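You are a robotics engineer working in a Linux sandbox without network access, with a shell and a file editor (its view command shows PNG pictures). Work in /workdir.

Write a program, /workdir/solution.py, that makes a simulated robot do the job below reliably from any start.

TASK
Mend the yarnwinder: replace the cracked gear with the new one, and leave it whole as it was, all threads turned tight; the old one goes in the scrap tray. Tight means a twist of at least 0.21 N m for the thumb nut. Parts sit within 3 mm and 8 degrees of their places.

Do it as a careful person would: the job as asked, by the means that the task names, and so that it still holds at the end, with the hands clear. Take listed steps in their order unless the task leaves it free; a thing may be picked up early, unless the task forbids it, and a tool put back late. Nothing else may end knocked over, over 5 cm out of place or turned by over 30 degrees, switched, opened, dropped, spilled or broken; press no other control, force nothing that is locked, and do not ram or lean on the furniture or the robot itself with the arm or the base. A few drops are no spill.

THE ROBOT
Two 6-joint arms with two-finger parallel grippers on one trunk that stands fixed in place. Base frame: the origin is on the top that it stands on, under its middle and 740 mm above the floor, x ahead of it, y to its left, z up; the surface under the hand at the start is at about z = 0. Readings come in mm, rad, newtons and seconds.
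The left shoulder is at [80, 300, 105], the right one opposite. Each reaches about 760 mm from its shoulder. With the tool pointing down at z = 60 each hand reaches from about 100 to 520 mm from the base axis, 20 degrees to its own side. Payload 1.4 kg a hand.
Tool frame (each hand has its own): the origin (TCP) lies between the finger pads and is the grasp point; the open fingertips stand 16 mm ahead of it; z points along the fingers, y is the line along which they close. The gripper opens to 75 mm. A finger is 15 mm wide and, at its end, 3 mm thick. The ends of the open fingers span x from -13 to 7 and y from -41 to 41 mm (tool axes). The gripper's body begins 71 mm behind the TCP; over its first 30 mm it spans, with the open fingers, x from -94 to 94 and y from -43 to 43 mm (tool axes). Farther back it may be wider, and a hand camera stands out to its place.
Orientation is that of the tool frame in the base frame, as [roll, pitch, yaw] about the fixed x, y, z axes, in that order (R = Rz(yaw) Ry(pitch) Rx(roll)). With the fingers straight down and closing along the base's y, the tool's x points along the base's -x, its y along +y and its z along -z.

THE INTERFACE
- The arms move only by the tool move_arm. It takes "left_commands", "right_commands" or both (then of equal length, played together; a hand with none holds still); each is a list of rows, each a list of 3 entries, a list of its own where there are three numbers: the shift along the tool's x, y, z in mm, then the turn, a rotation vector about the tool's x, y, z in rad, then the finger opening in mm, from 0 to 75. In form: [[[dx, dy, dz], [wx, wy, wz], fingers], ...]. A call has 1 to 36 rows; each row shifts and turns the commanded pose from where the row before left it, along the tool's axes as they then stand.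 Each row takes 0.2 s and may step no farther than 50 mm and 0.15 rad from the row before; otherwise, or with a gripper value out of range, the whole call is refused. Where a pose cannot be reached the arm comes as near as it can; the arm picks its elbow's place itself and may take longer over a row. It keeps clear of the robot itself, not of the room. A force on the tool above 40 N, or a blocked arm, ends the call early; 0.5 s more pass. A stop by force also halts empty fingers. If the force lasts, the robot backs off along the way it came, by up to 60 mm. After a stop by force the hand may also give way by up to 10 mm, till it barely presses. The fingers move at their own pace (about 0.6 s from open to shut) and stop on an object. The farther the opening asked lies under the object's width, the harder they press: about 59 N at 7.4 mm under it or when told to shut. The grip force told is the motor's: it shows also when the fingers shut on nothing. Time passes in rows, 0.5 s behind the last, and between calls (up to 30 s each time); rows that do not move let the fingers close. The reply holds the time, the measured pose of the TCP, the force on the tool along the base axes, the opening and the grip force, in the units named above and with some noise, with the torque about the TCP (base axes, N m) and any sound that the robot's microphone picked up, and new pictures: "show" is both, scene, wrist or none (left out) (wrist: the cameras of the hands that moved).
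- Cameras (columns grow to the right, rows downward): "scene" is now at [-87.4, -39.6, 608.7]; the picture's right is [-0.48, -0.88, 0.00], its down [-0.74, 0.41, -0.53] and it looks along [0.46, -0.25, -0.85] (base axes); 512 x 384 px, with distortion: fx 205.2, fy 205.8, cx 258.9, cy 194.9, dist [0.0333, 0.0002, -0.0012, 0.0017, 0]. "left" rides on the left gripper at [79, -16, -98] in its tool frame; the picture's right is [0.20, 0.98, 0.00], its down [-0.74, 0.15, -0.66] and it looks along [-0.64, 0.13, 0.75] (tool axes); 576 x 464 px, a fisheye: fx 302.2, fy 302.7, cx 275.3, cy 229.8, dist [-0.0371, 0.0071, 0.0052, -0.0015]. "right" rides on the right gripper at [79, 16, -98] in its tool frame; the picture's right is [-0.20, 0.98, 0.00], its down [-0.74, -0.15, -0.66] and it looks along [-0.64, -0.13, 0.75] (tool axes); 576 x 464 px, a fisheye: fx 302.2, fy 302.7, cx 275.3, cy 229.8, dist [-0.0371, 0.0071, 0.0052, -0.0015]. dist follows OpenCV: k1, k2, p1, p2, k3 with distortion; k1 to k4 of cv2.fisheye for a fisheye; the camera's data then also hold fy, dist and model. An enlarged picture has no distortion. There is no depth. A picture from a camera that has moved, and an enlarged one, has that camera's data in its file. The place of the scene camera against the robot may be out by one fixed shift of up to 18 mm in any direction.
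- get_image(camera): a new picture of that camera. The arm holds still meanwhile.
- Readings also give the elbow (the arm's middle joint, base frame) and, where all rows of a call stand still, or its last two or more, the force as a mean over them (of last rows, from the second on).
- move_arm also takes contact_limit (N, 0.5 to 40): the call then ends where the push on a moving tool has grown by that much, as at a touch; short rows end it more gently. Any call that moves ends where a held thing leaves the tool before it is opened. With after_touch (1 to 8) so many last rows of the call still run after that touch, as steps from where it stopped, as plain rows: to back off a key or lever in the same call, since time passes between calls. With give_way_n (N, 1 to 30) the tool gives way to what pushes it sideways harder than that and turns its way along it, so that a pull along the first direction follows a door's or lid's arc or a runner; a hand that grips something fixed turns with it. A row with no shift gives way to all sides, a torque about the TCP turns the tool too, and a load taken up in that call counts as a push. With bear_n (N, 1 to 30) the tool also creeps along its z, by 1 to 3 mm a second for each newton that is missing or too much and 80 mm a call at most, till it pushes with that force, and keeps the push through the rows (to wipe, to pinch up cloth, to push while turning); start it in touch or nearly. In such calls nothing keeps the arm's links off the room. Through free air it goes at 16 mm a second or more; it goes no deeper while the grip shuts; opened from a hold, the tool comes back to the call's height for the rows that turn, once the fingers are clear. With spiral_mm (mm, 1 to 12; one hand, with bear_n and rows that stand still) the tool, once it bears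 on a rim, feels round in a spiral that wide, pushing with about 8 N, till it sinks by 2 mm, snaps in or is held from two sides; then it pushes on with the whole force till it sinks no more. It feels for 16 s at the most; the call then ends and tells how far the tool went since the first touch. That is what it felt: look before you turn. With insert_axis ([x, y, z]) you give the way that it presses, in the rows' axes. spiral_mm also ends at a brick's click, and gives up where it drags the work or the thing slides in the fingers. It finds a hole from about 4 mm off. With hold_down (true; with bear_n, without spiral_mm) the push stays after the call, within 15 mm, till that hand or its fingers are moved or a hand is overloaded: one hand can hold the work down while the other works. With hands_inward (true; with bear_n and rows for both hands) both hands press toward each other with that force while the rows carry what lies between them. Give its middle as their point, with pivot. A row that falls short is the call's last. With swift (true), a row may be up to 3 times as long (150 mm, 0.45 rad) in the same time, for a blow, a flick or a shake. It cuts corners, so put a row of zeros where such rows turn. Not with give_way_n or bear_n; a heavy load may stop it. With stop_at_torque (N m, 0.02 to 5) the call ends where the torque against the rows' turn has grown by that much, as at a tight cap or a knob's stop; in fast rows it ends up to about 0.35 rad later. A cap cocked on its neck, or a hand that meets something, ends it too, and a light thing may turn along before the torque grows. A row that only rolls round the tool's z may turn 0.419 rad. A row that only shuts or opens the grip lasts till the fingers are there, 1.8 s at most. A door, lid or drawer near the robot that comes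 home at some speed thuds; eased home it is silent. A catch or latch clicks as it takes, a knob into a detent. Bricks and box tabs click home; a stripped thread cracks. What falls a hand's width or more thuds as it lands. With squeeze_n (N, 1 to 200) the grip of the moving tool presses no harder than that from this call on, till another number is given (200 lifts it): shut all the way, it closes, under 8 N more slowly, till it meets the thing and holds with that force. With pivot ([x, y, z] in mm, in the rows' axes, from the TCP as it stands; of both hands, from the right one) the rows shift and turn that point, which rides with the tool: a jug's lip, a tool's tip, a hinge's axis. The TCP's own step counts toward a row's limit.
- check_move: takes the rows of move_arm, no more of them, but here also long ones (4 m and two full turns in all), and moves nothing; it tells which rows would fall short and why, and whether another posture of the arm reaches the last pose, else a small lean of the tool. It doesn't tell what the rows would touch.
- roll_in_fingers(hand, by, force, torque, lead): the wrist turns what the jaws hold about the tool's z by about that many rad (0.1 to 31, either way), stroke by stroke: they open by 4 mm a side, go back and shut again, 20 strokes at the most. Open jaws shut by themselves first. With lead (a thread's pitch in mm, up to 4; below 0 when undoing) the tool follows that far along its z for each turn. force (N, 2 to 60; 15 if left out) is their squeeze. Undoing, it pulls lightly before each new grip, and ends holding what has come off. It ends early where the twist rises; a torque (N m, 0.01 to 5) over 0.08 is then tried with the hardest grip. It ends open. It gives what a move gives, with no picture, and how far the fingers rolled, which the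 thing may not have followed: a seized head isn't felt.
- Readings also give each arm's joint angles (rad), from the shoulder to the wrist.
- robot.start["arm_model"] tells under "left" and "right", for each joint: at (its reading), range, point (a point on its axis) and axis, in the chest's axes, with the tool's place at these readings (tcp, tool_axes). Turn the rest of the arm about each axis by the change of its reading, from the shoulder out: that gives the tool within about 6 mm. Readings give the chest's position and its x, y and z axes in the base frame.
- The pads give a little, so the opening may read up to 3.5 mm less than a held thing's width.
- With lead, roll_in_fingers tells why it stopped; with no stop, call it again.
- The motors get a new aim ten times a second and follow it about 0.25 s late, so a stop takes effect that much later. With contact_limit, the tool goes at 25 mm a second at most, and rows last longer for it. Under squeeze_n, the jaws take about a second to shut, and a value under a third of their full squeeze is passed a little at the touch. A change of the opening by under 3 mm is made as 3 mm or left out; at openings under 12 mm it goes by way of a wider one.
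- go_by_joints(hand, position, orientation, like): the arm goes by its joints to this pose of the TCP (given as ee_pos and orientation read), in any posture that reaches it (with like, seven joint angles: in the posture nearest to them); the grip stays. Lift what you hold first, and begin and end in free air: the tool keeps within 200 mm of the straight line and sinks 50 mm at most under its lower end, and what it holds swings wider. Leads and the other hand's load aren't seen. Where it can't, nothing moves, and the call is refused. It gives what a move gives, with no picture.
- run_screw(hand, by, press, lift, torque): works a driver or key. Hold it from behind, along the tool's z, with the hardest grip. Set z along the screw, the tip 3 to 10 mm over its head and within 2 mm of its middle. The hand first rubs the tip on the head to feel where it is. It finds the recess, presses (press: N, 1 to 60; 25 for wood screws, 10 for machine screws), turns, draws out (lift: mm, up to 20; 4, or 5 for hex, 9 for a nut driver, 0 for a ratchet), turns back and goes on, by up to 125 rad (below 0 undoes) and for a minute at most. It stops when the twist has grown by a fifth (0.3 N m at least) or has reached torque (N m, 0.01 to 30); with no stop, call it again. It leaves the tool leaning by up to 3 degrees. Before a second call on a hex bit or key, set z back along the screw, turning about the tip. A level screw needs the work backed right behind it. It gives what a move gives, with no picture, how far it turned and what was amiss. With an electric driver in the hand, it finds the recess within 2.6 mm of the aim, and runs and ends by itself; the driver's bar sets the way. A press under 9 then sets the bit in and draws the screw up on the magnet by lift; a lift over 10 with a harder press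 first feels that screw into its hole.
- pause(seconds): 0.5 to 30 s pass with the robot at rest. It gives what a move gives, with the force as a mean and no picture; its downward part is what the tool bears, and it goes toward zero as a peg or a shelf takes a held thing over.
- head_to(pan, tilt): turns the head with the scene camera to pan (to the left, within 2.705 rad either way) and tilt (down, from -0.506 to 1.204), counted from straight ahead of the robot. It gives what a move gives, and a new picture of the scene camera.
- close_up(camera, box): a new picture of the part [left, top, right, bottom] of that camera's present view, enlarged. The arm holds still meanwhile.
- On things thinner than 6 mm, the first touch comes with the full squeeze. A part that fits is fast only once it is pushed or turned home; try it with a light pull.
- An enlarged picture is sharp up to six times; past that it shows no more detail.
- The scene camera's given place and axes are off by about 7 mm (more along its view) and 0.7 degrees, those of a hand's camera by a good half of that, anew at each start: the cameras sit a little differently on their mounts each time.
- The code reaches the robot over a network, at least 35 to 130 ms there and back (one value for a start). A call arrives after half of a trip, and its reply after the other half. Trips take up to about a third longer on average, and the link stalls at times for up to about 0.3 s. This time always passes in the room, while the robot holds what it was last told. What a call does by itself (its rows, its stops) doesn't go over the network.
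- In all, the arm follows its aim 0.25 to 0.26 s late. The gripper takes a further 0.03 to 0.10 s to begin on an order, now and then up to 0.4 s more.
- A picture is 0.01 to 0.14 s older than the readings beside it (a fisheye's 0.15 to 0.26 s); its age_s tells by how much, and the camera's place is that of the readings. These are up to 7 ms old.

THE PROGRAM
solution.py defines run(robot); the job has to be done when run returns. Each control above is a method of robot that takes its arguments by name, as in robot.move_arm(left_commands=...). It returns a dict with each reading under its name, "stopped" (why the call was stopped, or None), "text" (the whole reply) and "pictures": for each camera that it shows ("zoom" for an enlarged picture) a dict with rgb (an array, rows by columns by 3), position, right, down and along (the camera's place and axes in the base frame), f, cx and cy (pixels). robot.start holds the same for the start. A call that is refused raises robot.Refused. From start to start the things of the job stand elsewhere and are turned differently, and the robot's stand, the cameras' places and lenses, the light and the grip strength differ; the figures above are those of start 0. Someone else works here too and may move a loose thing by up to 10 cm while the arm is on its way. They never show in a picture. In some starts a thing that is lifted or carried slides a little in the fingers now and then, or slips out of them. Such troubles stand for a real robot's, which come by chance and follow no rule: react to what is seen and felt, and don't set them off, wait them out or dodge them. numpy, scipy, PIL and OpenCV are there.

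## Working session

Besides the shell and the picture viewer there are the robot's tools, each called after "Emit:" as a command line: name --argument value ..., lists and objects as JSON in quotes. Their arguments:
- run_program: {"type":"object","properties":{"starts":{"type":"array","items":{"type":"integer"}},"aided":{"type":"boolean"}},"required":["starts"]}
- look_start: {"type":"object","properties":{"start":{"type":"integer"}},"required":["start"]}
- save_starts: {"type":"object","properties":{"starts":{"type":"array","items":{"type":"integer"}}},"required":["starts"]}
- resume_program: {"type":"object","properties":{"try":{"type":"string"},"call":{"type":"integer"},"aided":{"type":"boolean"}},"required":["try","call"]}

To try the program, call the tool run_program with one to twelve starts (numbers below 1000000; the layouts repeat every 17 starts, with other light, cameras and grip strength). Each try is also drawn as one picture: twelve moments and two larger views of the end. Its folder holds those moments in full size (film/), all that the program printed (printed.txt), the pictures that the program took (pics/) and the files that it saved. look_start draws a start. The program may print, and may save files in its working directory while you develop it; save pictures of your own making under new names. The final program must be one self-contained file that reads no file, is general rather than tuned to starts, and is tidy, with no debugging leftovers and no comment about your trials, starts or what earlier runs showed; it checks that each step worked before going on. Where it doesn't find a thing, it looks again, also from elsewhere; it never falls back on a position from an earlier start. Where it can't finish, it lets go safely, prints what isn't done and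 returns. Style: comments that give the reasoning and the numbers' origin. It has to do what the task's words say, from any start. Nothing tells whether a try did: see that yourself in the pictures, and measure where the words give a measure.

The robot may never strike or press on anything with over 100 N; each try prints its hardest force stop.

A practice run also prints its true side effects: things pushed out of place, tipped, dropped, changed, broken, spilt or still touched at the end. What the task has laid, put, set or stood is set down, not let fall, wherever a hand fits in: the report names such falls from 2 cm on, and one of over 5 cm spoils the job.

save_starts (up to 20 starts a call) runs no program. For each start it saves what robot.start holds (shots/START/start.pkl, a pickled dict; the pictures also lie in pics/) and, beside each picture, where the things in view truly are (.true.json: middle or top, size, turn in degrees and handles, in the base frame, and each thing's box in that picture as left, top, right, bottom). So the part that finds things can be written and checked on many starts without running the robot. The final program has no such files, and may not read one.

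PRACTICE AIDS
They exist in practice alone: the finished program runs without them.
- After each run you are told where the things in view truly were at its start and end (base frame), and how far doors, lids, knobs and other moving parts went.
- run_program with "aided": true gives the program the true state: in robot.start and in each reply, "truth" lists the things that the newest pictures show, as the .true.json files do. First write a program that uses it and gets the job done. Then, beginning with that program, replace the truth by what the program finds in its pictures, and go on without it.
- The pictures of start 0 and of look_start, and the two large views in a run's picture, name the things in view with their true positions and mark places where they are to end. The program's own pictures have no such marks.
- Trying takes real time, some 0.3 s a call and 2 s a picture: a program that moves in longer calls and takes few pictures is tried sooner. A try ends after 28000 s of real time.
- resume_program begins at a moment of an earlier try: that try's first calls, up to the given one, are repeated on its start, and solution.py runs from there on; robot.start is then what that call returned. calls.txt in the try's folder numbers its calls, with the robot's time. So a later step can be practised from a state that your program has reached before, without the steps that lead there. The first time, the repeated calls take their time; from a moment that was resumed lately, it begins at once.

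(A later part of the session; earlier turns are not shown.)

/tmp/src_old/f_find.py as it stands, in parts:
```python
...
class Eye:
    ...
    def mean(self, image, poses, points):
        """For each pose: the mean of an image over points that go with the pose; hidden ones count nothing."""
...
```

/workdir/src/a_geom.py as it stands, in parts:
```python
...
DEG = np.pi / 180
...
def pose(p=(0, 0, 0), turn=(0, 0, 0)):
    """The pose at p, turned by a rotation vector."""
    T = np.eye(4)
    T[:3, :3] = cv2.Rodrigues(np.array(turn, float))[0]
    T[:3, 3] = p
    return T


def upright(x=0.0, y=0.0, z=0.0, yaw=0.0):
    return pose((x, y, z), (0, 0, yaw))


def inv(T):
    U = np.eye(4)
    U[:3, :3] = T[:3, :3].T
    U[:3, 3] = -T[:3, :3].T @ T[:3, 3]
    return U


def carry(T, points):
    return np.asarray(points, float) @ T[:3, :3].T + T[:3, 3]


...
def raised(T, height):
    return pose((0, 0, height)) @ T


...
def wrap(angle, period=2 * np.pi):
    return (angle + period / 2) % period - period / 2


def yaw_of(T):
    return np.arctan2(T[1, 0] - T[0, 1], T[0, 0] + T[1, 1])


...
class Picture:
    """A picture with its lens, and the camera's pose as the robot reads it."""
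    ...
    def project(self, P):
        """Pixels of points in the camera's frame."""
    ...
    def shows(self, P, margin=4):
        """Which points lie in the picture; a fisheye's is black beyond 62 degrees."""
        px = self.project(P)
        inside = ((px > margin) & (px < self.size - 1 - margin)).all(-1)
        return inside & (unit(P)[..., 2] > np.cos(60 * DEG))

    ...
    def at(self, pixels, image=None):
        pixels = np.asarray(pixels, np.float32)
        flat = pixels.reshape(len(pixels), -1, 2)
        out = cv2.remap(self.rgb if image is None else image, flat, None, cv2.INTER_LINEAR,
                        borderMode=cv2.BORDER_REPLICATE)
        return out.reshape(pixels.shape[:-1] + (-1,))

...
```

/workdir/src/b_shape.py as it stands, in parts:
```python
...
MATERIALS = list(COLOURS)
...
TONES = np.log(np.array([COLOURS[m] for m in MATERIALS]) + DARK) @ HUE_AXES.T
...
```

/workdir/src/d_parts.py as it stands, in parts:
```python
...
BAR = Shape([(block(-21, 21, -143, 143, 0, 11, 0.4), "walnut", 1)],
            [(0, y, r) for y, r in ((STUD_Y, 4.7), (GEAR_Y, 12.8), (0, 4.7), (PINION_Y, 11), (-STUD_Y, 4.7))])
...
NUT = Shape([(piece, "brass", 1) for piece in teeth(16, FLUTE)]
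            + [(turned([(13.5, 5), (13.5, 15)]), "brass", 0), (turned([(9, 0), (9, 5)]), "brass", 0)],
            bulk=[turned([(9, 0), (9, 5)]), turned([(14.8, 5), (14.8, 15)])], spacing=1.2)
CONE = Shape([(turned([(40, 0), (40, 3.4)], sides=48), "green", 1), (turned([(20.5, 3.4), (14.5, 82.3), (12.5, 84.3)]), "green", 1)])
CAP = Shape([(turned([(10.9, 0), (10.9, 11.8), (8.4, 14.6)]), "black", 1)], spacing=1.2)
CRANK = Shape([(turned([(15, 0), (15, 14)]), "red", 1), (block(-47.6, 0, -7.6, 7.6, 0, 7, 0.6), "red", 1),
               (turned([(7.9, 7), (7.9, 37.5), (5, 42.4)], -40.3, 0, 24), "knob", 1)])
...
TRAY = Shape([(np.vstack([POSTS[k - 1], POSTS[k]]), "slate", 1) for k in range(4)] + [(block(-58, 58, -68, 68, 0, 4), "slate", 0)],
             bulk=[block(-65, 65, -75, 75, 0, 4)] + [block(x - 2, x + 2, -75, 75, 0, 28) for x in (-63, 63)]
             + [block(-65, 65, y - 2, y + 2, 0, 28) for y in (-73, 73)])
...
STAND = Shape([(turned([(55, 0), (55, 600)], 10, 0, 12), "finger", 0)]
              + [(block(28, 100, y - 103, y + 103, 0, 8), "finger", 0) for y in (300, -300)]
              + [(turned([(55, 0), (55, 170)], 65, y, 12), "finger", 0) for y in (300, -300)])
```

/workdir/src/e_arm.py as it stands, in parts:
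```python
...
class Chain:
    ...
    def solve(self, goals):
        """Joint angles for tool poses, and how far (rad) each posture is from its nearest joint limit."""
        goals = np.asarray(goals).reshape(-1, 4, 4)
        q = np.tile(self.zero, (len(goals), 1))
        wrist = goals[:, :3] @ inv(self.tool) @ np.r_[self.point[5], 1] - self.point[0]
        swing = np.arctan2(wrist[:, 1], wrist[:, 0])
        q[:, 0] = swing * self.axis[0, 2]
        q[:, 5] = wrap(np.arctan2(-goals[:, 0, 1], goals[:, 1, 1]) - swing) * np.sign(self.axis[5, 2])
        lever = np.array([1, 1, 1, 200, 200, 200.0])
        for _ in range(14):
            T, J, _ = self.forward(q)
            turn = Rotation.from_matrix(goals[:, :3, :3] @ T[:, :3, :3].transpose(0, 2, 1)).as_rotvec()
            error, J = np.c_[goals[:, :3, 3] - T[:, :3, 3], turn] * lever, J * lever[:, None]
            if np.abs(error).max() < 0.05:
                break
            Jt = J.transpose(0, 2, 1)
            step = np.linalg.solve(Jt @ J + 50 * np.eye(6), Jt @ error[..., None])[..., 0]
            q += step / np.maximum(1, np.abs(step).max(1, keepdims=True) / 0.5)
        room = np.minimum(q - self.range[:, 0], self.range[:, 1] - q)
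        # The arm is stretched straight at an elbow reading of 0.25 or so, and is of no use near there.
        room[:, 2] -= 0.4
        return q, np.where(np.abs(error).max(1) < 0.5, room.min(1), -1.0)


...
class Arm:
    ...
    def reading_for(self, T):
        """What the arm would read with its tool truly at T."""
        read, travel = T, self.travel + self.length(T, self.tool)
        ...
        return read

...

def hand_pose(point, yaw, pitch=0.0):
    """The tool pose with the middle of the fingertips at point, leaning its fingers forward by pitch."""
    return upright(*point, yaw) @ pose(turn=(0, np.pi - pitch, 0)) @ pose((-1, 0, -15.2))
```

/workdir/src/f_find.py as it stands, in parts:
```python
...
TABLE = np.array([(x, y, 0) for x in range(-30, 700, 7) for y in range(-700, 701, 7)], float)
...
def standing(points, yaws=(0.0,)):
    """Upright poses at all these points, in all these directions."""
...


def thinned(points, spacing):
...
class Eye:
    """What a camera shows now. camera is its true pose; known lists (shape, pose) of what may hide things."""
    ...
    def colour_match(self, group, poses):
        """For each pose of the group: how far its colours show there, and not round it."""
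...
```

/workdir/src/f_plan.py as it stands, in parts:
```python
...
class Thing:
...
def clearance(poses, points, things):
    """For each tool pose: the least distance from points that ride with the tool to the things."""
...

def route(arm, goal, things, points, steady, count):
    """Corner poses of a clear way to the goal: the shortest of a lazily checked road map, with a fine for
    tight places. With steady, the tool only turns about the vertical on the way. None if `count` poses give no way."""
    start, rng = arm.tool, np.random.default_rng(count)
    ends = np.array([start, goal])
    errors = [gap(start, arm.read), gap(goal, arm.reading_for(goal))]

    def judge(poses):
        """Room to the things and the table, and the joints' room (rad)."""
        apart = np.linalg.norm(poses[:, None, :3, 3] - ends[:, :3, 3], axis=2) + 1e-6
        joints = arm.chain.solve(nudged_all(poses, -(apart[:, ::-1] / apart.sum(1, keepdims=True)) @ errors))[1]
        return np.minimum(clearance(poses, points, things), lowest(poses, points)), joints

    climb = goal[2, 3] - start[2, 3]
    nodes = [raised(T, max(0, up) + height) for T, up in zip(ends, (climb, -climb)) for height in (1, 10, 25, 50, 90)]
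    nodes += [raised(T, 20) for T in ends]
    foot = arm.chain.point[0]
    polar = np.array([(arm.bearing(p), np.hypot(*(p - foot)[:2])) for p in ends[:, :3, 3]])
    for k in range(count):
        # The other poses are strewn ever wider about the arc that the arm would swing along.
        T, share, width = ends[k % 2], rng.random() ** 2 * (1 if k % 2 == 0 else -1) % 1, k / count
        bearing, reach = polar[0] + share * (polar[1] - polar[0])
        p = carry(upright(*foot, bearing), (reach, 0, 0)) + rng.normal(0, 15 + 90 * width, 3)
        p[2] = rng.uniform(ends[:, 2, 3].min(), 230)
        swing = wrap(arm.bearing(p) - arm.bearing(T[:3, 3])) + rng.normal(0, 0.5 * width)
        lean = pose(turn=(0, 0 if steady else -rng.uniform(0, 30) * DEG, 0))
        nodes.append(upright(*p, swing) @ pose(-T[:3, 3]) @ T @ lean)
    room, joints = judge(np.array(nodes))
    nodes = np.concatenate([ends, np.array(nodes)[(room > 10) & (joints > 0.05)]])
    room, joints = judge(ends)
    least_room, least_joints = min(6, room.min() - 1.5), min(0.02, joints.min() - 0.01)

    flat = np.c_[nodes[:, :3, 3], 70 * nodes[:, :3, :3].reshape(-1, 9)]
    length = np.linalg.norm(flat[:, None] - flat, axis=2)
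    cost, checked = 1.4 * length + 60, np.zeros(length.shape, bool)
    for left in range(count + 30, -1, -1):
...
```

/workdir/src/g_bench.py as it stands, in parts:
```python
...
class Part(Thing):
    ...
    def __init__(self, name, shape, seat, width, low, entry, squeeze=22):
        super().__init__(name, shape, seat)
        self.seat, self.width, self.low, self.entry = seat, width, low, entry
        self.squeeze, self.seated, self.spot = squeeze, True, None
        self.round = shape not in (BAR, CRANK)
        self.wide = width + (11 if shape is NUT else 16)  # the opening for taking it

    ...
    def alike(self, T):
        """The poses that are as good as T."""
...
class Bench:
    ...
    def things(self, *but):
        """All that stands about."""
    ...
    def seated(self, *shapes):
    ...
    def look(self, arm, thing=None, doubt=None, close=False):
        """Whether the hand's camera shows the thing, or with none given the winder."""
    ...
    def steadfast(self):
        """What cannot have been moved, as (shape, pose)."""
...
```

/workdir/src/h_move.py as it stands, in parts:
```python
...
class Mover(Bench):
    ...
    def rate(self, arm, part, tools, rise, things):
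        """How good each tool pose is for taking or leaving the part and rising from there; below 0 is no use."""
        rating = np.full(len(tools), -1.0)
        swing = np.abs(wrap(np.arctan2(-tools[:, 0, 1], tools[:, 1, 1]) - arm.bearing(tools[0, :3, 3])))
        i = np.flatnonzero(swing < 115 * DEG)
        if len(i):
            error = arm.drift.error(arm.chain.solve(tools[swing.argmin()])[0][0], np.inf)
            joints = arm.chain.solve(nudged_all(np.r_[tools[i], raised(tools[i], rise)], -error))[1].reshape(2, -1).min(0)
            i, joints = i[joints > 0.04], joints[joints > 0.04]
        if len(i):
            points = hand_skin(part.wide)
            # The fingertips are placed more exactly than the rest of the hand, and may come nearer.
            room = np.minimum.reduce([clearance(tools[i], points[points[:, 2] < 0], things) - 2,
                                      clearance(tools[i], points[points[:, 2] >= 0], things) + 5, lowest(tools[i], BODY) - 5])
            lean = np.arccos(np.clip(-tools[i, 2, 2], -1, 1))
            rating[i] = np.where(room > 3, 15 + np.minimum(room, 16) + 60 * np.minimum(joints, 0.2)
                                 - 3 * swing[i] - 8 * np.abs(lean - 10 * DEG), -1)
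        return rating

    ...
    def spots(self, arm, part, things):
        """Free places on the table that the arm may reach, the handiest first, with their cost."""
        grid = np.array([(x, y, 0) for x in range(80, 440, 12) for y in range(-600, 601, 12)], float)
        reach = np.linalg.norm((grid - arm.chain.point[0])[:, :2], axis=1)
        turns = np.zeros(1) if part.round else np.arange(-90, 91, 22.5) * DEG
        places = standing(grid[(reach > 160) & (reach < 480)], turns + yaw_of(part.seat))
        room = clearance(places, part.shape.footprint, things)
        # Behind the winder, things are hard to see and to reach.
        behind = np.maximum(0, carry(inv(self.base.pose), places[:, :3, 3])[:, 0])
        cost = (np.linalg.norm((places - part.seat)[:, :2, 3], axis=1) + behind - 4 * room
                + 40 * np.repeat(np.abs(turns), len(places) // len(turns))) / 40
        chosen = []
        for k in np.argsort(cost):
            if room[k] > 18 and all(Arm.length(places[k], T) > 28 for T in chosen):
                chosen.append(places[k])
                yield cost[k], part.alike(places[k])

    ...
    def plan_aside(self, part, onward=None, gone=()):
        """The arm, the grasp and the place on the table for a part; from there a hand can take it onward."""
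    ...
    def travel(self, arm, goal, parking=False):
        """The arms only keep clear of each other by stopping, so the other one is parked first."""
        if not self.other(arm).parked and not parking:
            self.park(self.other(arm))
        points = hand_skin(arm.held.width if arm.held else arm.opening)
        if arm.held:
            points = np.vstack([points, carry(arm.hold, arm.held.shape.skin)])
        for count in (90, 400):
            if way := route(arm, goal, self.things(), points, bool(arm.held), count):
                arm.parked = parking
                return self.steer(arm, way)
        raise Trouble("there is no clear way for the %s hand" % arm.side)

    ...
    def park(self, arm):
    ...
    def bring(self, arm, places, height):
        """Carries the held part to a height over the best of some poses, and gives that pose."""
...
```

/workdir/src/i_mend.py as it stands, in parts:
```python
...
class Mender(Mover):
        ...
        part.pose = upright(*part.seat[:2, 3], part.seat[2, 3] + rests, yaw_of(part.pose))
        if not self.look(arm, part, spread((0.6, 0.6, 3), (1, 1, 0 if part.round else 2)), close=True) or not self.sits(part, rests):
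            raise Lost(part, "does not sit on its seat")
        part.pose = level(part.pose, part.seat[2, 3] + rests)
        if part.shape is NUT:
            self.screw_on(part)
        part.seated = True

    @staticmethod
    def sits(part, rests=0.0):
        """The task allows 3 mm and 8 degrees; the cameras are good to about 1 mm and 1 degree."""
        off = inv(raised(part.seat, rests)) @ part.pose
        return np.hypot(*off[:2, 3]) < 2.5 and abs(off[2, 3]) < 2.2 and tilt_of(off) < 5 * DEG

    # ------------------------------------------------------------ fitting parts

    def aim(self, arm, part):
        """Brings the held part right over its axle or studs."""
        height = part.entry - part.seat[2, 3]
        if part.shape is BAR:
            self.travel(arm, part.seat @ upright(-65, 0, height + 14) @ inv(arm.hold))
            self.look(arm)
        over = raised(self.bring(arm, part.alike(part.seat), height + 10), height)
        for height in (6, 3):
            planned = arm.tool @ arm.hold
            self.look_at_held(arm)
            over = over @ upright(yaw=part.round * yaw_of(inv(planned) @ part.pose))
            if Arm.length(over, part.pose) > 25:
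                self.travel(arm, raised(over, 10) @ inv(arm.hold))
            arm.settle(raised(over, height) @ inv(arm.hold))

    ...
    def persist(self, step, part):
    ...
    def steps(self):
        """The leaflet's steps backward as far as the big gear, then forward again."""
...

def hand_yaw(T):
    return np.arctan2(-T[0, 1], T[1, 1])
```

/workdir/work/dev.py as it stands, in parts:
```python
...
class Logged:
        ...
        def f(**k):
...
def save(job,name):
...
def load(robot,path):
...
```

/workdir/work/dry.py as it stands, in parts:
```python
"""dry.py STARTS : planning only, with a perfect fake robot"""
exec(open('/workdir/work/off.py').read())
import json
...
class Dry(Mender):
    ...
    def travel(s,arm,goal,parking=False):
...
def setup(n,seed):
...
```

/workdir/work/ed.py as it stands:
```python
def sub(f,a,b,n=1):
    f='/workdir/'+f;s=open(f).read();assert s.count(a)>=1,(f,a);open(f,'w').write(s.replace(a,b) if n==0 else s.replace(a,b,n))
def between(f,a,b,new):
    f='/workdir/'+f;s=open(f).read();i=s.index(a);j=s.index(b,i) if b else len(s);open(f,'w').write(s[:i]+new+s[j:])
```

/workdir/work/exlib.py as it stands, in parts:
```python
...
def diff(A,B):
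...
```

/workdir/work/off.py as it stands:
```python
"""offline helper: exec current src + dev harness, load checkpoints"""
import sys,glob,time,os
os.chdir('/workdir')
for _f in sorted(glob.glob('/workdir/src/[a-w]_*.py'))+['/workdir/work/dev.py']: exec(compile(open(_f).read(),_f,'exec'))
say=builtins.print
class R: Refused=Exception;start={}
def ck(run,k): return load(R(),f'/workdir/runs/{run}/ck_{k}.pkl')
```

```bash
cd /workdir && cat > work/t9.py <<'EOF'
exec(open('/workdir/work/dry.py').read().split("if __name__")[0])
_route=route
def route(arm,goal,things,points,steady,count):
    w=_route(arm,goal,things,points,steady,count)
    if w is None:
        e=np.array([arm.tool,goal])
        say('  no way',count,arm.side,arm.held and arm.held.name,[f.name for f in traceback.extract_stack()[-5:-2]],e[:,:3,3].round().tolist(),[round(hand_yaw(T)/DEG) for T in e],'room',clearance(e,points,things).round(),'joints',arm.chain.solve([arm.reading_for(T) for T in e])[1].round(2),flush=True)
        if count>100: raise SystemExit
    return w
n=int(sys.argv[2]);seed=int(sys.argv[1])
OUT=[];CLOCK=[0];CARRY=[];TT=[];job=setup(n,seed)
for a in job.arms[::-1]: job.park(a)
bar=job.parts['bridge bar'];bar.spot=job.plan_aside(bar,gone=job.seated(CONE,CAP,CRANK,NUT))[2][0];say(bar.spot[:3,3],yaw_of(bar.spot)/DEG)
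for k,(text,step,part) in enumerate(job.steps()):
    job.persist(step,part)
    if k<7: say(text,CARRY[-1],part.pose[:3,3].round())
EOF
export OMP_NUM_THREADS=1; python3 work/t9.py 0 11 & python3 work/t9.py 0 7 > /tmp/o7; wait; cat /tmp/o7
```

```text
[320. -36.   0.] 0.0
take off the yarn cone ('yarn cone', 'r') [ 104. -108.    0.]
  no way 90 right axle cap ['bring', 'travel', 'g'] [[219.0, -15.0, 124.0], [126.0, 97.0, 59.0]] [40, -20] room [11. 30.] joints [0.33 0.29]
take off the axle cap ('axle cap', 'r') [128.  96.   0.]
take off the crank ('crank', 'r') [128.  24.   0.]
take off the left nut ('left nut', 'r') [164. 132.   0.]
take off the right nut ('right nut', 'r') [ 296. -288.    0.]
  no way 90 right bridge bar ['bring', 'travel', 'g'] [[220.0, -65.0, 122.0], [320.0, -35.0, 57.0]] [90, 90] room [11. 17.] joints [0.19 0.32]
take off the bridge bar ('bridge bar', 'r') [320. -36.   0.]
take off the double gear ('double gear', 'r') [ 224. -276.    0.]
  no way 90 right bridge bar ['aim', 'travel', 'g'] [[320.0, -35.0, 59.0], [155.0, -65.0, 125.0]] [90, 90] room [17. 26.] joints [0.32 0.19]
  no way 400 right bridge bar ['aim', 'travel', 'g'] [[320.0, -35.0, 59.0], [155.0, -65.0, 125.0]] [90, 90] room [17. 26.] joints [0.32 0.19]
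[ 272. -336.    0.] -67.5
take off the yarn cone ('yarn cone', 'r') [104. -96.   0.]
take off the axle cap ('axle cap', 'r') [128.  24.   0.]
take off the crank ('crank', 'r') [248.  72.   0.]
take off the left nut ('left nut', 'r') [ 80. 108.   0.]
take off the right nut ('right nut', 'r') [ 116. -528.    0.]
  no way 90 right bridge bar ['bring', 'travel', 'g'] [[220.0, -126.0, 122.0], [273.0, -336.0, 57.0]] [90, 23] room [11. 30.] joints [0.18 0.44]
  no way 400 right bridge bar ['bring', 'travel', 'g'] [[220.0, -126.0, 122.0], [273.0, -336.0, 57.0]] [90, 23] room [11. 30.] joints [0.18 0.44]
```

```bash
cd /workdir && cat > /tmp/e.py <<'EOF'
exec(open('/workdir/work/ed.py').read())
between('src/f_plan.py','    for k in range(count):\n','    room, joints = judge(np.array(nodes))','''    turn = np.diff(wrap(hand_yaw(ends) - polar[:, 0]) + polar[:, 0])[0]
    for k in range(count):
        # The other poses are strewn ever wider: about the arc that the arm would swing along, and about ways
        # that do the shifts and the turn one after another.
        T, width = ends[k % 2], k / count
        if k % 4 < 2:
            bearing, reach = polar[0] + (rng.random() ** 2 * (1 - 2 * (k % 2)) % 1) * (polar[1] - polar[0])
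            p = carry(upright(*foot, bearing), (reach, 0, 0)) + rng.normal(0, 15 + 90 * width, 3)
            swing = wrap(arm.bearing(p) - arm.bearing(T[:3, 3])) + rng.normal(0, 0.5 * width)
        else:
            shares = np.clip(rng.uniform(-0.7, 1.7, 4), 0, 1)
            p = start[:3, 3] + shares[:3] * (goal - start)[:3, 3] + rng.normal(0, 40 + 90 * width, 3) * (rng.random(3) < 0.5)
            swing = (shares[3] - k % 2) * turn
        p[2] = rng.uniform(ends[:, 2, 3].max() if k % 8 > 3 else ends[:, 2, 3].min(), max(230 - 70 * steady, ends[:, 2, 3].max() + 20))
        lean = pose(turn=(0, 0 if steady else -rng.uniform(0, 30) * DEG, 0))
        nodes.append(upright(*p, swing) @ pose(-T[:3, 3]) @ T @ lean)
''')
between('src/i_mend.py','\n\ndef hand_yaw',None,'')
sub('src/e_arm.py','def hand_pose(','''def hand_yaw(T):
    return np.arctan2(-T[..., 0, 1], T[..., 1, 1])


def hand_pose(''')
sub('src/e_arm.py','np.arctan2(-goals[:, 0, 1], goals[:, 1, 1])','hand_yaw(goals)')
sub('src/h_move.py','np.arctan2(-tools[:, 0, 1], tools[:, 1, 1])','hand_yaw(tools)')
sub('src/h_move.py','+ behind - 4 * room','+ 2 * behind - 4 * room')
EOF
python3 /tmp/e.py; tail -5 src/i_mend.py; export OMP_NUM_THREADS=1; python3 work/t9.py 0 11 & python3 work/t9.py 0 7 > /tmp/o7; wait; cat /tmp/o7
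```

```text
        """The leaflet's steps backward as far as the big gear, then forward again."""
        *others, old, new = self.parts.values()
        return ([("take off the " + p.name, self.take_off, p) for p in others] + [("scrap the cracked gear", self.scrap, old)]
                + [("put on the " + p.name, self.put_on, p) for p in [new] + others[::-1]]
                + [("turn the crank to where it pointed", self.point_crank, self.parts["crank"])])
[152. 168.   0.] -22.500000000000004
take off the yarn cone ('yarn cone', 'r') [ 104. -108.    0.]
take off the axle cap ('axle cap', 'r') [ 80. 156.   0.]
take off the crank ('crank', 'r') [ 224. -300.    0.]
take off the left nut ('left nut', 'r') [332.  84.   0.]
take off the right nut ('right nut', 'r') [ 284. -276.    0.]
take off the bridge bar ('bridge bar', 'l') [152. 168.   0.]
take off the double gear ('double gear', 'r') [332. -36.   0.]
[ 272. -336.    0.] -67.5
take off the yarn cone ('yarn cone', 'r') [104. -96.   0.]
take off the axle cap ('axle cap', 'r') [128.  24.   0.]
take off the crank ('crank', 'r') [224.  72.   0.]
take off the left nut ('left nut', 'r') [ 80. 108.   0.]
take off the right nut ('right nut', 'r') [ 116. -528.    0.]
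  no way 90 right bridge bar ['bring', 'travel', 'g'] [[220.0, -126.0, 122.0], [273.0, -336.0, 57.0]] [90, 23] room [11. 30.] joints [0.18 0.44]
take off the bridge bar ('bridge bar', 'r') [ 272. -336.    0.]
take off the double gear ('double gear', 'r') [260. 132.   0.]
  no way 90 right bridge bar ['aim', 'travel', 'g'] [[273.0, -336.0, 59.0], [155.0, -126.0, 125.0]] [23, 90] room [30. 20.] joints [0.43 0.16]
  no way 400 right bridge bar ['aim', 'travel', 'g'] [[273.0, -336.0, 59.0], [155.0, -126.0, 125.0]] [23, 90] room [30. 20.] joints [0.43 0.16]
```

```bash
cd /workdir && cat > /tmp/e.py <<'EOF'
exec(open('/workdir/work/ed.py').read())
sub('src/f_plan.py','def route(arm, goal, things, points, steady, count):','def route(arm, goal, things, points, count):')
between('src/f_plan.py','    """Corner poses of a clear way','    ends = np.array','''    """Corner poses of a clear way to the goal: the shortest of a lazily checked road map, with a fine for
    tight places. A held part only turns about the vertical on the way. None if `count` poses give no way."""
    start, steady, rng = arm.tool, bool(arm.held), np.random.default_rng(count)
''')
sub('src/f_plan.py','    nodes += [raised(T, 20) for T in ends]\n','''    nodes += [raised(T, 20) for T in ends] + [T @ inv(arm.hold) for T in (arm.held.trail if steady else ())]
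''')
sub('src/h_move.py','''            if way := route(arm, goal, self.things(), points, bool(arm.held), count):
                arm.parked = parking
''','''            if way := route(arm, goal, self.things(), points, count):
                arm.parked = parking
                if arm.held:
                    arm.held.trail += [T @ arm.hold for T in way[:-1]]
''')
sub('src/h_move.py','for count in (90, 400):','for count in (90, 400, 900):')
sub('src/g_bench.py','''        self.squeeze, self.seated, self.spot = squeeze, True, None
''','''        self.squeeze, self.seated, self.spot = squeeze, True, None
        self.trail = []  # poses that it has been carried through, which help to find the way back
''')
sub('src/i_mend.py','''        if part.shape is BAR:
            self.travel(arm, part.seat @ upright(-65, 0, height + 14) @ inv(arm.hold))
            self.look(arm)
        over = raised(self.bring(arm, part.alike(part.seat), height + 10), height)
''','''        over = raised(self.bring(arm, part.alike(part.seat), height + 10), height)
        if part.shape is BAR:
            self.look_past(arm, raised(over, 12))
''')
sub('src/i_mend.py','''    @staticmethod
    def about_axis(''','''    def look_past(self, arm, over):
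        """The bar hides the winder from the hand's camera, so it is held to one side for a look."""
        for x, y in ((-60, 0), (-45, 0), (-60, 40), (60, 80)):
            tool = over @ pose((x, y, 0)) @ inv(arm.hold)
            if self.rate(arm, arm.held, tool[None], 0, self.things())[0] > 0 and clearance(
                    (tool @ arm.hold)[None], BAR.skin, self.things())[0] > 10:
                self.travel(arm, tool)
                self.look(arm)
                return self.travel(arm, over @ inv(arm.hold))

    @staticmethod
    def about_axis(''')
EOF
python3 /tmp/e.py; sed -i 's/def route(arm,goal,things,points,steady,count)/def route(arm,goal,things,points,count)/; s/_route(arm,goal,things,points,steady,count)/_route(arm,goal,things,points,count)/; s/count>100/count>500/' work/t9.py
export OMP_NUM_THREADS=1; (python3 work/dry.py 0 7 10 0 2 4 8 & python3 work/dry.py 1 11 7 10 3 5 12; wait)
```

```text
11 coneR(-124,-43) capR(-100,160) cranR(-64,208,0) nutR(-52,256) nutR(43,-199) barR(103,64,0) gearR(-88,-367) carries 18 sim 906 cpu 30 route 15 []
7 coneR(-115,30) capR(-91,150) cranR(3,198,22) nutR(-139,234) nutR(-104,-400) barR(51,-209,-67) gearR(39,258) carries 18 sim 928 cpu 34 route 19 ['Trying again, as the crank does not show on its seat.', 'Trying again, as the crank does not show on its seat.', 'Trying again, as the crank does not show on its seat.', 'Trying again, as the crank does not show on its seat.', 'Trying again, as the crank does not show on its seat.', 'FAILED the crank could not be dealt with in five tries']
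10 coneR(3,-222) capR(3,197) cranR(-116,245,-22) nutR(39,269) nutR(-128,-378) barL(-68,197,-22) gearR(-80,-318) carries 18 sim 979 cpu 31 route 19 []
7 coneR(-119,52) capR(0,196) cranR(-95,172,67) nutR(12,292) nutR(-71,-367) barR(48,-211,-67) gearR(-143,280) carries 18 sim 908 cpu 37 route 21 []
0 coneR(-119,-12) capR(-131,71) cranR(-179,47,0) nutR(36,-228) nutR(-23,-228) barR(-35,239,67) gearR(-83,-276) carries 18 sim 812 cpu 24 route 12 []
10 coneR(1,-219) capR(-10,188) cranR(-130,224,0) nutR(-106,284) nutR(-70,-387) barL(-70,200,-22) gearR(25,236) carries 18 sim 920 cpu 27 route 15 []
2 coneR(-1,-214) capR(-193,49) cranR(-193,-10,0) nutL(-1,229) nutR(-73,-334) barL(-121,-58,0) gearR(-181,133) carries 18 sim 844 cpu 23 route 12 []
3 coneR(-11,-215) capR(-11,192) cranR(-71,192,0) nutR(-71,252) nutR(-83,-263) barR(-107,0,0) gearR(-191,36) carries 18 sim 781 cpu 21 route 10 []
4 coneR(-5,-220) capR(-77,175) cranR(-161,19,0) nutL(-161,127) nutR(-161,-52) barL(-101,-4,0) gearR(-221,-100) carries 18 sim 847 cpu 23 route 12 []
5 coneR(-11,-224) capR(-167,51) cranR(-167,111,0) nutL(-11,231) nutR(-95,-188) barL(-143,-44,-22) gearR(-107,-260) carries 18 sim 851 cpu 23 route 12 []
8 coneR(-6,-216) capR(-42,191) cranR(-162,47,0) nutL(-102,191) nutR(-66,-276) barR(-102,11,0) gearR(-186,119) carries 18 sim 824 cpu 25 route 14 []
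12 coneR(-10,-223) capR(-166,64) cranR(-118,196,0) nutR(-166,124) nutR(-94,-259) barR(-154,-211,-22) gearR(-106,4) carries 18 sim 792 cpu 22 route 10 []
```

```bash
cd /workdir && ls runs/ | tail -12; for d in runs/019_*; do grep -n -B4 -A3 -E "left the tool|blocked" $d/log.txt | grep -v "fit[0-9]" | sed -E 's/r-c \[[^]]*\] //; s/ +/ /g' | cut -c1-200 | head -12; echo "^^ $d"; done
```

```text
018_start0
018_start12
018_start5
018_start8
019_start0
019_start10
019_start11
019_start12
019_start15
019_start3
019_start5
019_start8
264- #267 bridge bar at [ 277.6 -127.6 103.7] est-true [-0.3 -0.1 0.2] yaw -0.1/0 tilt 0.6/0
265- lift #267 t507 r [ 277.5 -127. 120.1] yaw 90 lean 0 F [ 0. -0. -3.] Mz -0.04 w 41.7
266: [269 move_arm] stopped in row 21 (right hand): the arm was blocked; the commanded pose is now the measured one
267-PRINT Trying again, as the bridge bar slipped out of the fingers.
^^ runs/019_start0
92- #89 yarn cone at [ 212.3 -183.2 94.7] est-true [ 1.2 -0.1 -0.2] yaw 0.4/0 tilt 0.4/1
93- lift #89 t146 r [ 211.5 -183.5 135. ] yaw -0 lean 11 F [-1. -2. -3.] Mz -0.01 w 37.1
94: [90 move_arm] heard: thud | stopped in row 18 (right hand): the held thing left the tool; the commanded pose is now the measured one
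95:PRINT Trying again, as the right arm did not get there: stopped in row 18 (right hand): the held thing left the tool; the commanded pose is now the measured one.
98- #93 yarn cone NOT at [ 206.4 -359.3 85.9] est-true [ 5.3 1.9 44.1] yaw 30.2/37 tilt 0.5/0
--
115- return self.steer(arm, way)
116- ~~~~~~~~~~^^^^^^^^^^
117- File "solution.py", line 1451, in steer
118- raise Trouble("the %s arm did not get there: %s" % (arm.side, arm.reply["stopped"] or "out of reach"))
119:<run_path>.Trouble: the right arm did not get there: stopped in row 18 (right hand): the held thing left the tool; the commanded pose is now the measured one
120-
^^ runs/019_start10
^^ runs/019_start11
^^ runs/019_start12
^^ runs/019_start15
458- #446 bridge bar at [ 223.6 -168.3 0.9] est-true [-0.5 -0.5 0.4] yaw 0.2/0 tilt 0.2/0
459- reach_for #447 t718 r [ 222.9 -167.1 18.5] yaw 91 lean 0 F [-0. -0. 2.] Mz -0.02 w 59.8
460- close_on #448 t720 r [ 222.7 -167.6 17.8] yaw 91 lean 0 F [-1. -2. 1.] Mz 0.03 w 41.8
461: [449 move_arm] stopped in row 8 (right hand): the held thing left the tool; the commanded pose is now the measured one
462-PRINT Trying again, as the bridge bar slipped out of the fingers.
464- #453 spot bridge bar by scene: True [ 226.7 -164.2 0. ] est-true [-0.3 0.6 -0.5] yaw 0.5/1 tilt 0.0/0
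^^ runs/019_start3
306- #305 new gear at [408. 244.8 39.2] est-true [-2.4 -0.2 -2.8] yaw -3.6/101 tilt 0.7/0
307- lift #305 t594 l [408.1 244.9 81.7] yaw -14 lean 10 F [ 2. -0. -1.] Mz 0.06 w 23.4
308: [306 move_arm] stopped in row 5 (left hand): the held thing left the tool; the commanded pose is now the measured one
309-PRINT Trying again, as the new gear slipped out of the fingers.
310- #309 spot new gear by scene: False [373.6 184.3 0. ] est-true [-46.1 -10.7 0. ] yaw -11.1/95 tilt 0.0/0
^^ runs/019_start5
^^ runs/019_start8
```

```bash
cd /workdir && cat work/tt.py work/sv.py | head -60; ls shots | tr '\n' ' '; ls runs/019_start12 | head -40 | tr '\n' ' '; ls runs/019_start12/pics | wc -l; du -sh runs; df -h . | tail -1
```

```text
from fv import *
import time,vis
class Z:
    def __init__(s,f): s.f=f
vis.snap=lambda robot,name,box: robot.f.pictures[1]
ims=[]
for run,ks in {'017_start16':[7,15,18,21,27,30,48],'017_start10':[7,13,16],'017_start1':[8],'017_start12':[7]}.items():
  for k in ks:
    f=ldfit(run,k);Tb=[T for s,T in f.others if s is BASE][0];W=upright(300,-100);cam=W@inv(Tb)
    eye=Eye(Z(f),'scene' if f.pictures[0].model!='fisheye' else 'right',f.pictures[0],cam,[(s,cam@T) for s,T in f.others])
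    true=W@upright(40,-370);t=time.time();P=thinned(TABLE,14);P=P[np.linalg.norm(P-true[:3,3],axis=1)<70]
    poses=standing(P,np.arange(0,180,15)*DEG);sc=eye.colour_match([(TRAY,np.eye(4))],poses)
    pk=peaks(poses,sc,2,40);q,T=eye.fit([(TRAY,np.eye(4))],poses[pk[0]],eye.doubt)
    print(run,k,eye.name,[('%.2f'%sc[j],(gap(poses[j],true)*U6)[[0,1,5]].round()) for j in pk],'q%.2f'%q,(gap(T,true)*U6).round(1),'%.1fs'%(time.time()-t))
from vis import *
import sys,time
class Fake:
    Refused=Exception
    def __init__(s,start): s.start=start;s.pic=Picture(start['pictures']['scene'])
    def close_up(s,camera,box):
        p=s.pic;d=dict(s.start['pictures']['scene']);k=288/(box[2]-box[0]);f=p.f[0]*k
        c=p.rays(np.array([[(box[0]+box[2])/2,(box[1]+box[3])/2]]))[0];cx,cy=144-f*c[0]/c[2],144-f*c[1]/c[2]
        v,u=np.mgrid[0:288,0:288];rgb=p.at(p.project(np.stack([(u-cx)/f,(v-cy)/f,np.ones(u.shape)],-1)))
        d.update(rgb=rgb,f=f,fy=f,cx=cx,cy=cy,model=None);return {'pictures':{'zoom':d}}
ims=[]
for n in map(int,sys.argv[1:]):
    r=Fake(pickle.load(open(f'shots/{n}/start.pkl','rb')));t=json.load(open(glob.glob(f'shots/{n}/pics/*scene.true.json')[0]));t=t if isinstance(t,list) else t['things']
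    d={x['name']:x for x in t};job=Job(r);job.lay_out(np.eye(4));t0=time.time()
    ths=[job.base,job.pinion]+list(job.parts.values());g=[t for t in ths if t.shape in (BASE,BAR,CONE,NUT,CAP,CRANK)]
    eye=Eye(r,'scene',r.pic,r.pic.read,[]);T=eye.find_winder([(t.shape,t.pose) for t in g],[(t.shape,t.pose) for t in ths if t not in g])
    if T is None: print(n,'no winder');continue
    Wt=upright(*d['bridge bar']['centre'][:2]);out='W %s yaw %.1f %.1fs'%(T[:3,3]-Wt[:3,3],yaw_of(T)/DEG,time.time()-t0)
    cam=Wt@inv(T)@r.pic.read;known=[(t.shape,Wt@t.pose) for t in ths];t0=time.time()
    eye=Eye(r,'scene',r.pic,cam,known);L=eye.find_leaflet()
    Lt=upright(*d['leaflet']['centre'][:2],0,(d['leaflet']['yaw']+90)*DEG)@pose((-96.5,0,0))
    if L is not None:
        E=inv(Lt)@L@inv(LEAN);out+=' L %.2f %s %.1f %.1fs'%(eye.debug[0],E[:2,3],yaw_of(E)/DEG,time.time()-t0);known.append((LEAFLET,L))
    else: out+=' no leaflet %.2f'%eye.debug[0]
    pr=eye.debug[1]
    eye=Eye(r,'scene',r.pic,cam,known);t0=time.time()
    G=eye.find(NEW_GEAR,[(np.eye(4),[0])]);out+=' G %s %.1fs'%(None if G is None else G[:3,3]-np.r_[d['new gear']['centre'][:2],0],time.time()-t0);t0=time.time()
    Y=eye.find(TRAY,[(np.eye(4),np.arange(0,180,15)*DEG)],TABLE[::3]);out+=' T %s %.1fs'%(None if Y is None else gap(Y,Wt@upright(40,-370))*U6,time.time()-t0)
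    print(n,out)
    im=draw(r.pic,eye.known,1.0);ims.append(im)
while len(ims)%3: ims.append(ims[0]*0)
cv2.imwrite('work/a.png',np.vstack([np.hstack(ims[i:i+3]) for i in range(0,min(9,len(ims)),3)]))
0 1 10 11 12 13 14 15 16 2 3 4 5 6 7 8 9 calls.txt ck_00.pkl ck_01.pkl ck_02.pkl ck_03.pkl ck_04.pkl ck_05.pkl ck_06.pkl ck_07.pkl ck_08.pkl ck_09.pkl ck_10.pkl film film.png fit_0009.pkl fit_0010.pkl fit_0011.pkl fit_0012.pkl fit_0014.pkl fit_0015.pkl fit_0017.pkl fit_0018.pkl fit_0019.pkl fit_0022.pkl fit_0023.pkl fit_0025.pkl fit_0026.pkl fit_0027.pkl fit_0031.pkl fit_0034.pkl fit_0035.pkl fit_0037.pkl fit_0039.pkl fit_0047.pkl fit_0048.pkl fit_0049.pkl fit_0061.pkl fit_0077.pkl fit_0078.pkl fit_0079.pkl 650
2.4G	runs
/dev/vda        252G  3.8G   78G   5% /
```

```bash
cd /workdir && cat > work/t10.py <<'EOF'
exec(open('/workdir/work/off.py').read())
import json
from PIL import Image
say('model',TONES[MATERIALS.index('slate')]-TONES[0])
for run in sorted(glob.glob('runs/019_*'))+sorted(glob.glob('runs/018_*')):
    try: job=ck(run[5:],'00')
    except Exception as e: continue
    out=[]
    fs=sorted(glob.glob(run+'/pics/*_scene.png'))
    for f in fs[3::max(1,len(fs)//6)]:
        d=json.load(open(f[:-4]+'.json'));d['rgb']=np.array(Image.open(f).convert('RGB'));p=Picture(d)
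        eye=Eye(None,'scene',p,p.read@job.head_error,[])
        P=carry(inv(eye.camera)@job.tray.pose,[(x,y,4) for x in (-35,0,35) for y in (-45,0,45)])
        if p.shows(P).all():
            t=p.at(p.project(P),eye.tone.astype(np.float32));out.append('%s %.2f'%(np.median(t,0).round(2),eye.colour_match([(TRAY,np.eye(4))],job.tray.pose[None])[0]))
    say(run[5:],*out[:4])
EOF
python3 work/t10.py; ls runs/019_start12/pics | head -5
```

```text
model [-0.04 -0.08 -0.37]
019_start0 [-0.05 -0.09 -0.21] 0.26 [-0.05 -0.09 -0.19] 0.26 [-0.05 -0.1  -0.19] 0.30 [-0.04 -0.07 -0.15] 0.20
019_start10 [-0.03 -0.07 -0.08] 0.08 [-0.04 -0.08 -0.15] 0.25 [-0.04 -0.08 -0.15] 0.25 [-0.   -0.03 -0.41] 0.37
019_start11 [-0.04 -0.08 -0.23] 0.40 [-0.04 -0.08 -0.19] 0.35 [-0.04 -0.07 -0.2 ] 0.35 [-0.01 -0.04 -0.6 ] 0.32
019_start12 [-0.02 -0.05 -0.18] 0.19 [-0.01 -0.03 -0.44] 0.20 [ 0.02 -0.   -0.61] 0.09 [-0.04 -0.06 -0.11] 0.25
019_start15 [-0.03 -0.08 -0.38] 0.58 [-0.04 -0.1  -0.35] 0.57 [ 0.   -0.02 -0.53] 0.23 [-0.04 -0.1  -0.37] 0.56
019_start3 [-0.03 -0.07 -0.24] 0.30 [-0.01 -0.03 -0.43] 0.39 [ 0.01  0.   -0.5 ] 0.22 [-0.   -0.04 -0.3 ] 0.33
019_start5 [-0.01 -0.05 -0.45] 0.47 [-0.01 -0.05 -0.46] 0.42 [-0.   -0.02 -0.39] 0.21 [-0.02 -0.06 -0.42] 0.53
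019_start8 [-0.04 -0.08 -0.25] 0.42 [-0.02 -0.05 -0.41] 0.38 [-0.04 -0.08 -0.24] 0.36 [-0.03 -0.07 -0.18] 0.30
018_start0 [-0.05 -0.08 -0.22] 0.24 [-0.04 -0.09 -0.22] 0.35 [-0.05 -0.09 -0.23] 0.27 [-0.02 -0.06  0.18] -0.03
018_start12 [-0.03 -0.06 -0.12] 0.14 [ 0.01 -0.01 -0.58] 0.11 [-0.02 -0.04 -0.15] 0.16 [ 0.03  0.02 -0.18] 0.16
018_start5 [-0.01 -0.05 -0.44] 0.46 [-0.01 -0.04 -0.47] 0.40 [-0.02 -0.06 -0.43] 0.52 [-0.03 -0.06 -0.23] 0.36
018_start8 [-0.04 -0.08 -0.25] 0.41 [-0.02 -0.05 -0.4 ] 0.39 [-0.04 -0.09 -0.24] 0.36 [-0.03 -0.07 -0.17] 0.32
000_left.json
000_left.png
000_right.json
000_right.png
000_scene.json
```

```bash
cd /workdir && cat > work/t10.py <<'EOF'
exec(open('/workdir/work/off.py').read())
import json
from PIL import Image
S=MATERIALS.index('slate')
def lk(sig,b0,bs,blur):
    def likeness(self,material):
        *hue,_=TONES[material]-TONES[0]
        tone=cv2.GaussianBlur(self.tone,(0,0),blur) if blur else self.tone
        depth=np.clip(tone[...,:2]@hue/np.dot(hue,hue),0.65,1.15)
        off=np.linalg.norm(tone[...,:2]-depth[...,None]*hue,axis=2)
        return np.exp(-0.5*(off/sig)**2-0.5*((tone[...,2]-b0)/bs)**2)
    return likeness
P=thinned(TABLE,14);poses=standing(P[P[:,1]<100],np.arange(0,180,45)*DEG)
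for run in sorted(glob.glob('runs/019_*')):
    job=ck(run[5:],'00');out=[]
    f=sorted(glob.glob(run+'/pics/*_scene.png'))[2]
    d=json.load(open(f[:-4]+'.json'));d['rgb']=np.array(Image.open(f).convert('RGB'));p=Picture(d)
    eye=Eye(None,'scene',p,p.read@job.head_error,job.steadfast()+[(STAND,np.eye(4))])
    for args in ((0.065,-0.37,0.16,0),(0.065,-0.28,0.16,0),(0.044,-0.28,0.16,0),(0.035,-0.28,0.16,0.8),(0.028,-0.28,0.18,1.0)):
        Eye.likeness=lk(*args);sc=eye.colour_match([(TRAY,np.eye(4))],poses);near=np.linalg.norm((poses-job.tray.pose)[:,:2,3],axis=1)
        out.append('%.2f/%.2f/%.2f'%(eye.colour_match([(TRAY,np.eye(4))],job.tray.pose[None])[0],sc[(near>50)&(near<100)].max(),sc[near>110].max()))
    say(run[5:],*out)
EOF
python3 work/t10.py
```

```text
019_start0 0.27/0.47/0.35 0.34/0.48/0.26 0.35/0.47/0.22 0.36/0.48/0.21 0.38/0.48/0.22
019_start10 0.05/0.26/0.48 0.05/0.20/0.54 0.05/0.16/0.52 0.04/0.15/0.49 0.04/0.14/0.44
019_start11 0.38/0.37/0.49 0.46/0.46/0.43 0.47/0.46/0.38 0.48/0.47/0.33 0.49/0.48/0.28
019_start12 0.15/0.33/0.43 0.16/0.25/0.44 0.17/0.21/0.35 0.17/0.19/0.28 0.17/0.18/0.20
019_start15 0.54/0.41/0.44 0.60/0.45/0.43 0.62/0.44/0.33 0.64/0.46/0.29 0.65/0.46/0.26
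019_start3 0.14/0.34/0.43 0.14/0.36/0.44 0.17/0.31/0.34 0.18/0.30/0.27 0.20/0.32/0.19
019_start5 0.29/0.37/0.52 0.28/0.40/0.45 0.31/0.37/0.38 0.32/0.36/0.31 0.33/0.35/0.23
019_start8 0.16/0.32/0.37 0.16/0.30/0.36 0.17/0.26/0.34 0.17/0.25/0.32 0.18/0.26/0.32
```

```bash
cd /workdir && cat >> work/t10.py <<'EOF'
ims=[]
for run in ['runs/019_start0','runs/019_start10','runs/019_start12','runs/019_start3']:
    job=ck(run[5:],'00');fs=sorted(glob.glob(run+'/pics/*_scene.png'))
    f=fs[3];d=json.load(open(f[:-4]+'.json'));d['rgb']=np.array(Image.open(f).convert('RGB'));p=Picture(d)
    eye=Eye(None,'scene',p,p.read@job.head_error,job.steadfast()+[(STAND,np.eye(4))])
    px=p.project(carry(inv(eye.camera)@job.tray.pose,TRAY.corners));c=px.mean(0).astype(int);x0,y0=np.clip(c-75,0,p.size-150)
    im=d['rgb'].copy();L=np.repeat((eye.likeness(S)*255).astype(np.uint8)[...,None],3,2)
    for u,v in px[::6].astype(int): cv2.circle(L,(int(u),int(v)),0,(255,0,0))
    ims.append(np.vstack([cv2.resize(a[y0:y0+150,x0:x0+150],None,fx=2,fy=2) for a in (im,L)]))
Image.fromarray(np.hstack(ims)).save('work/a.png')
EOF
python3 work/t10.py >/dev/null
```

```text
(no output)
```

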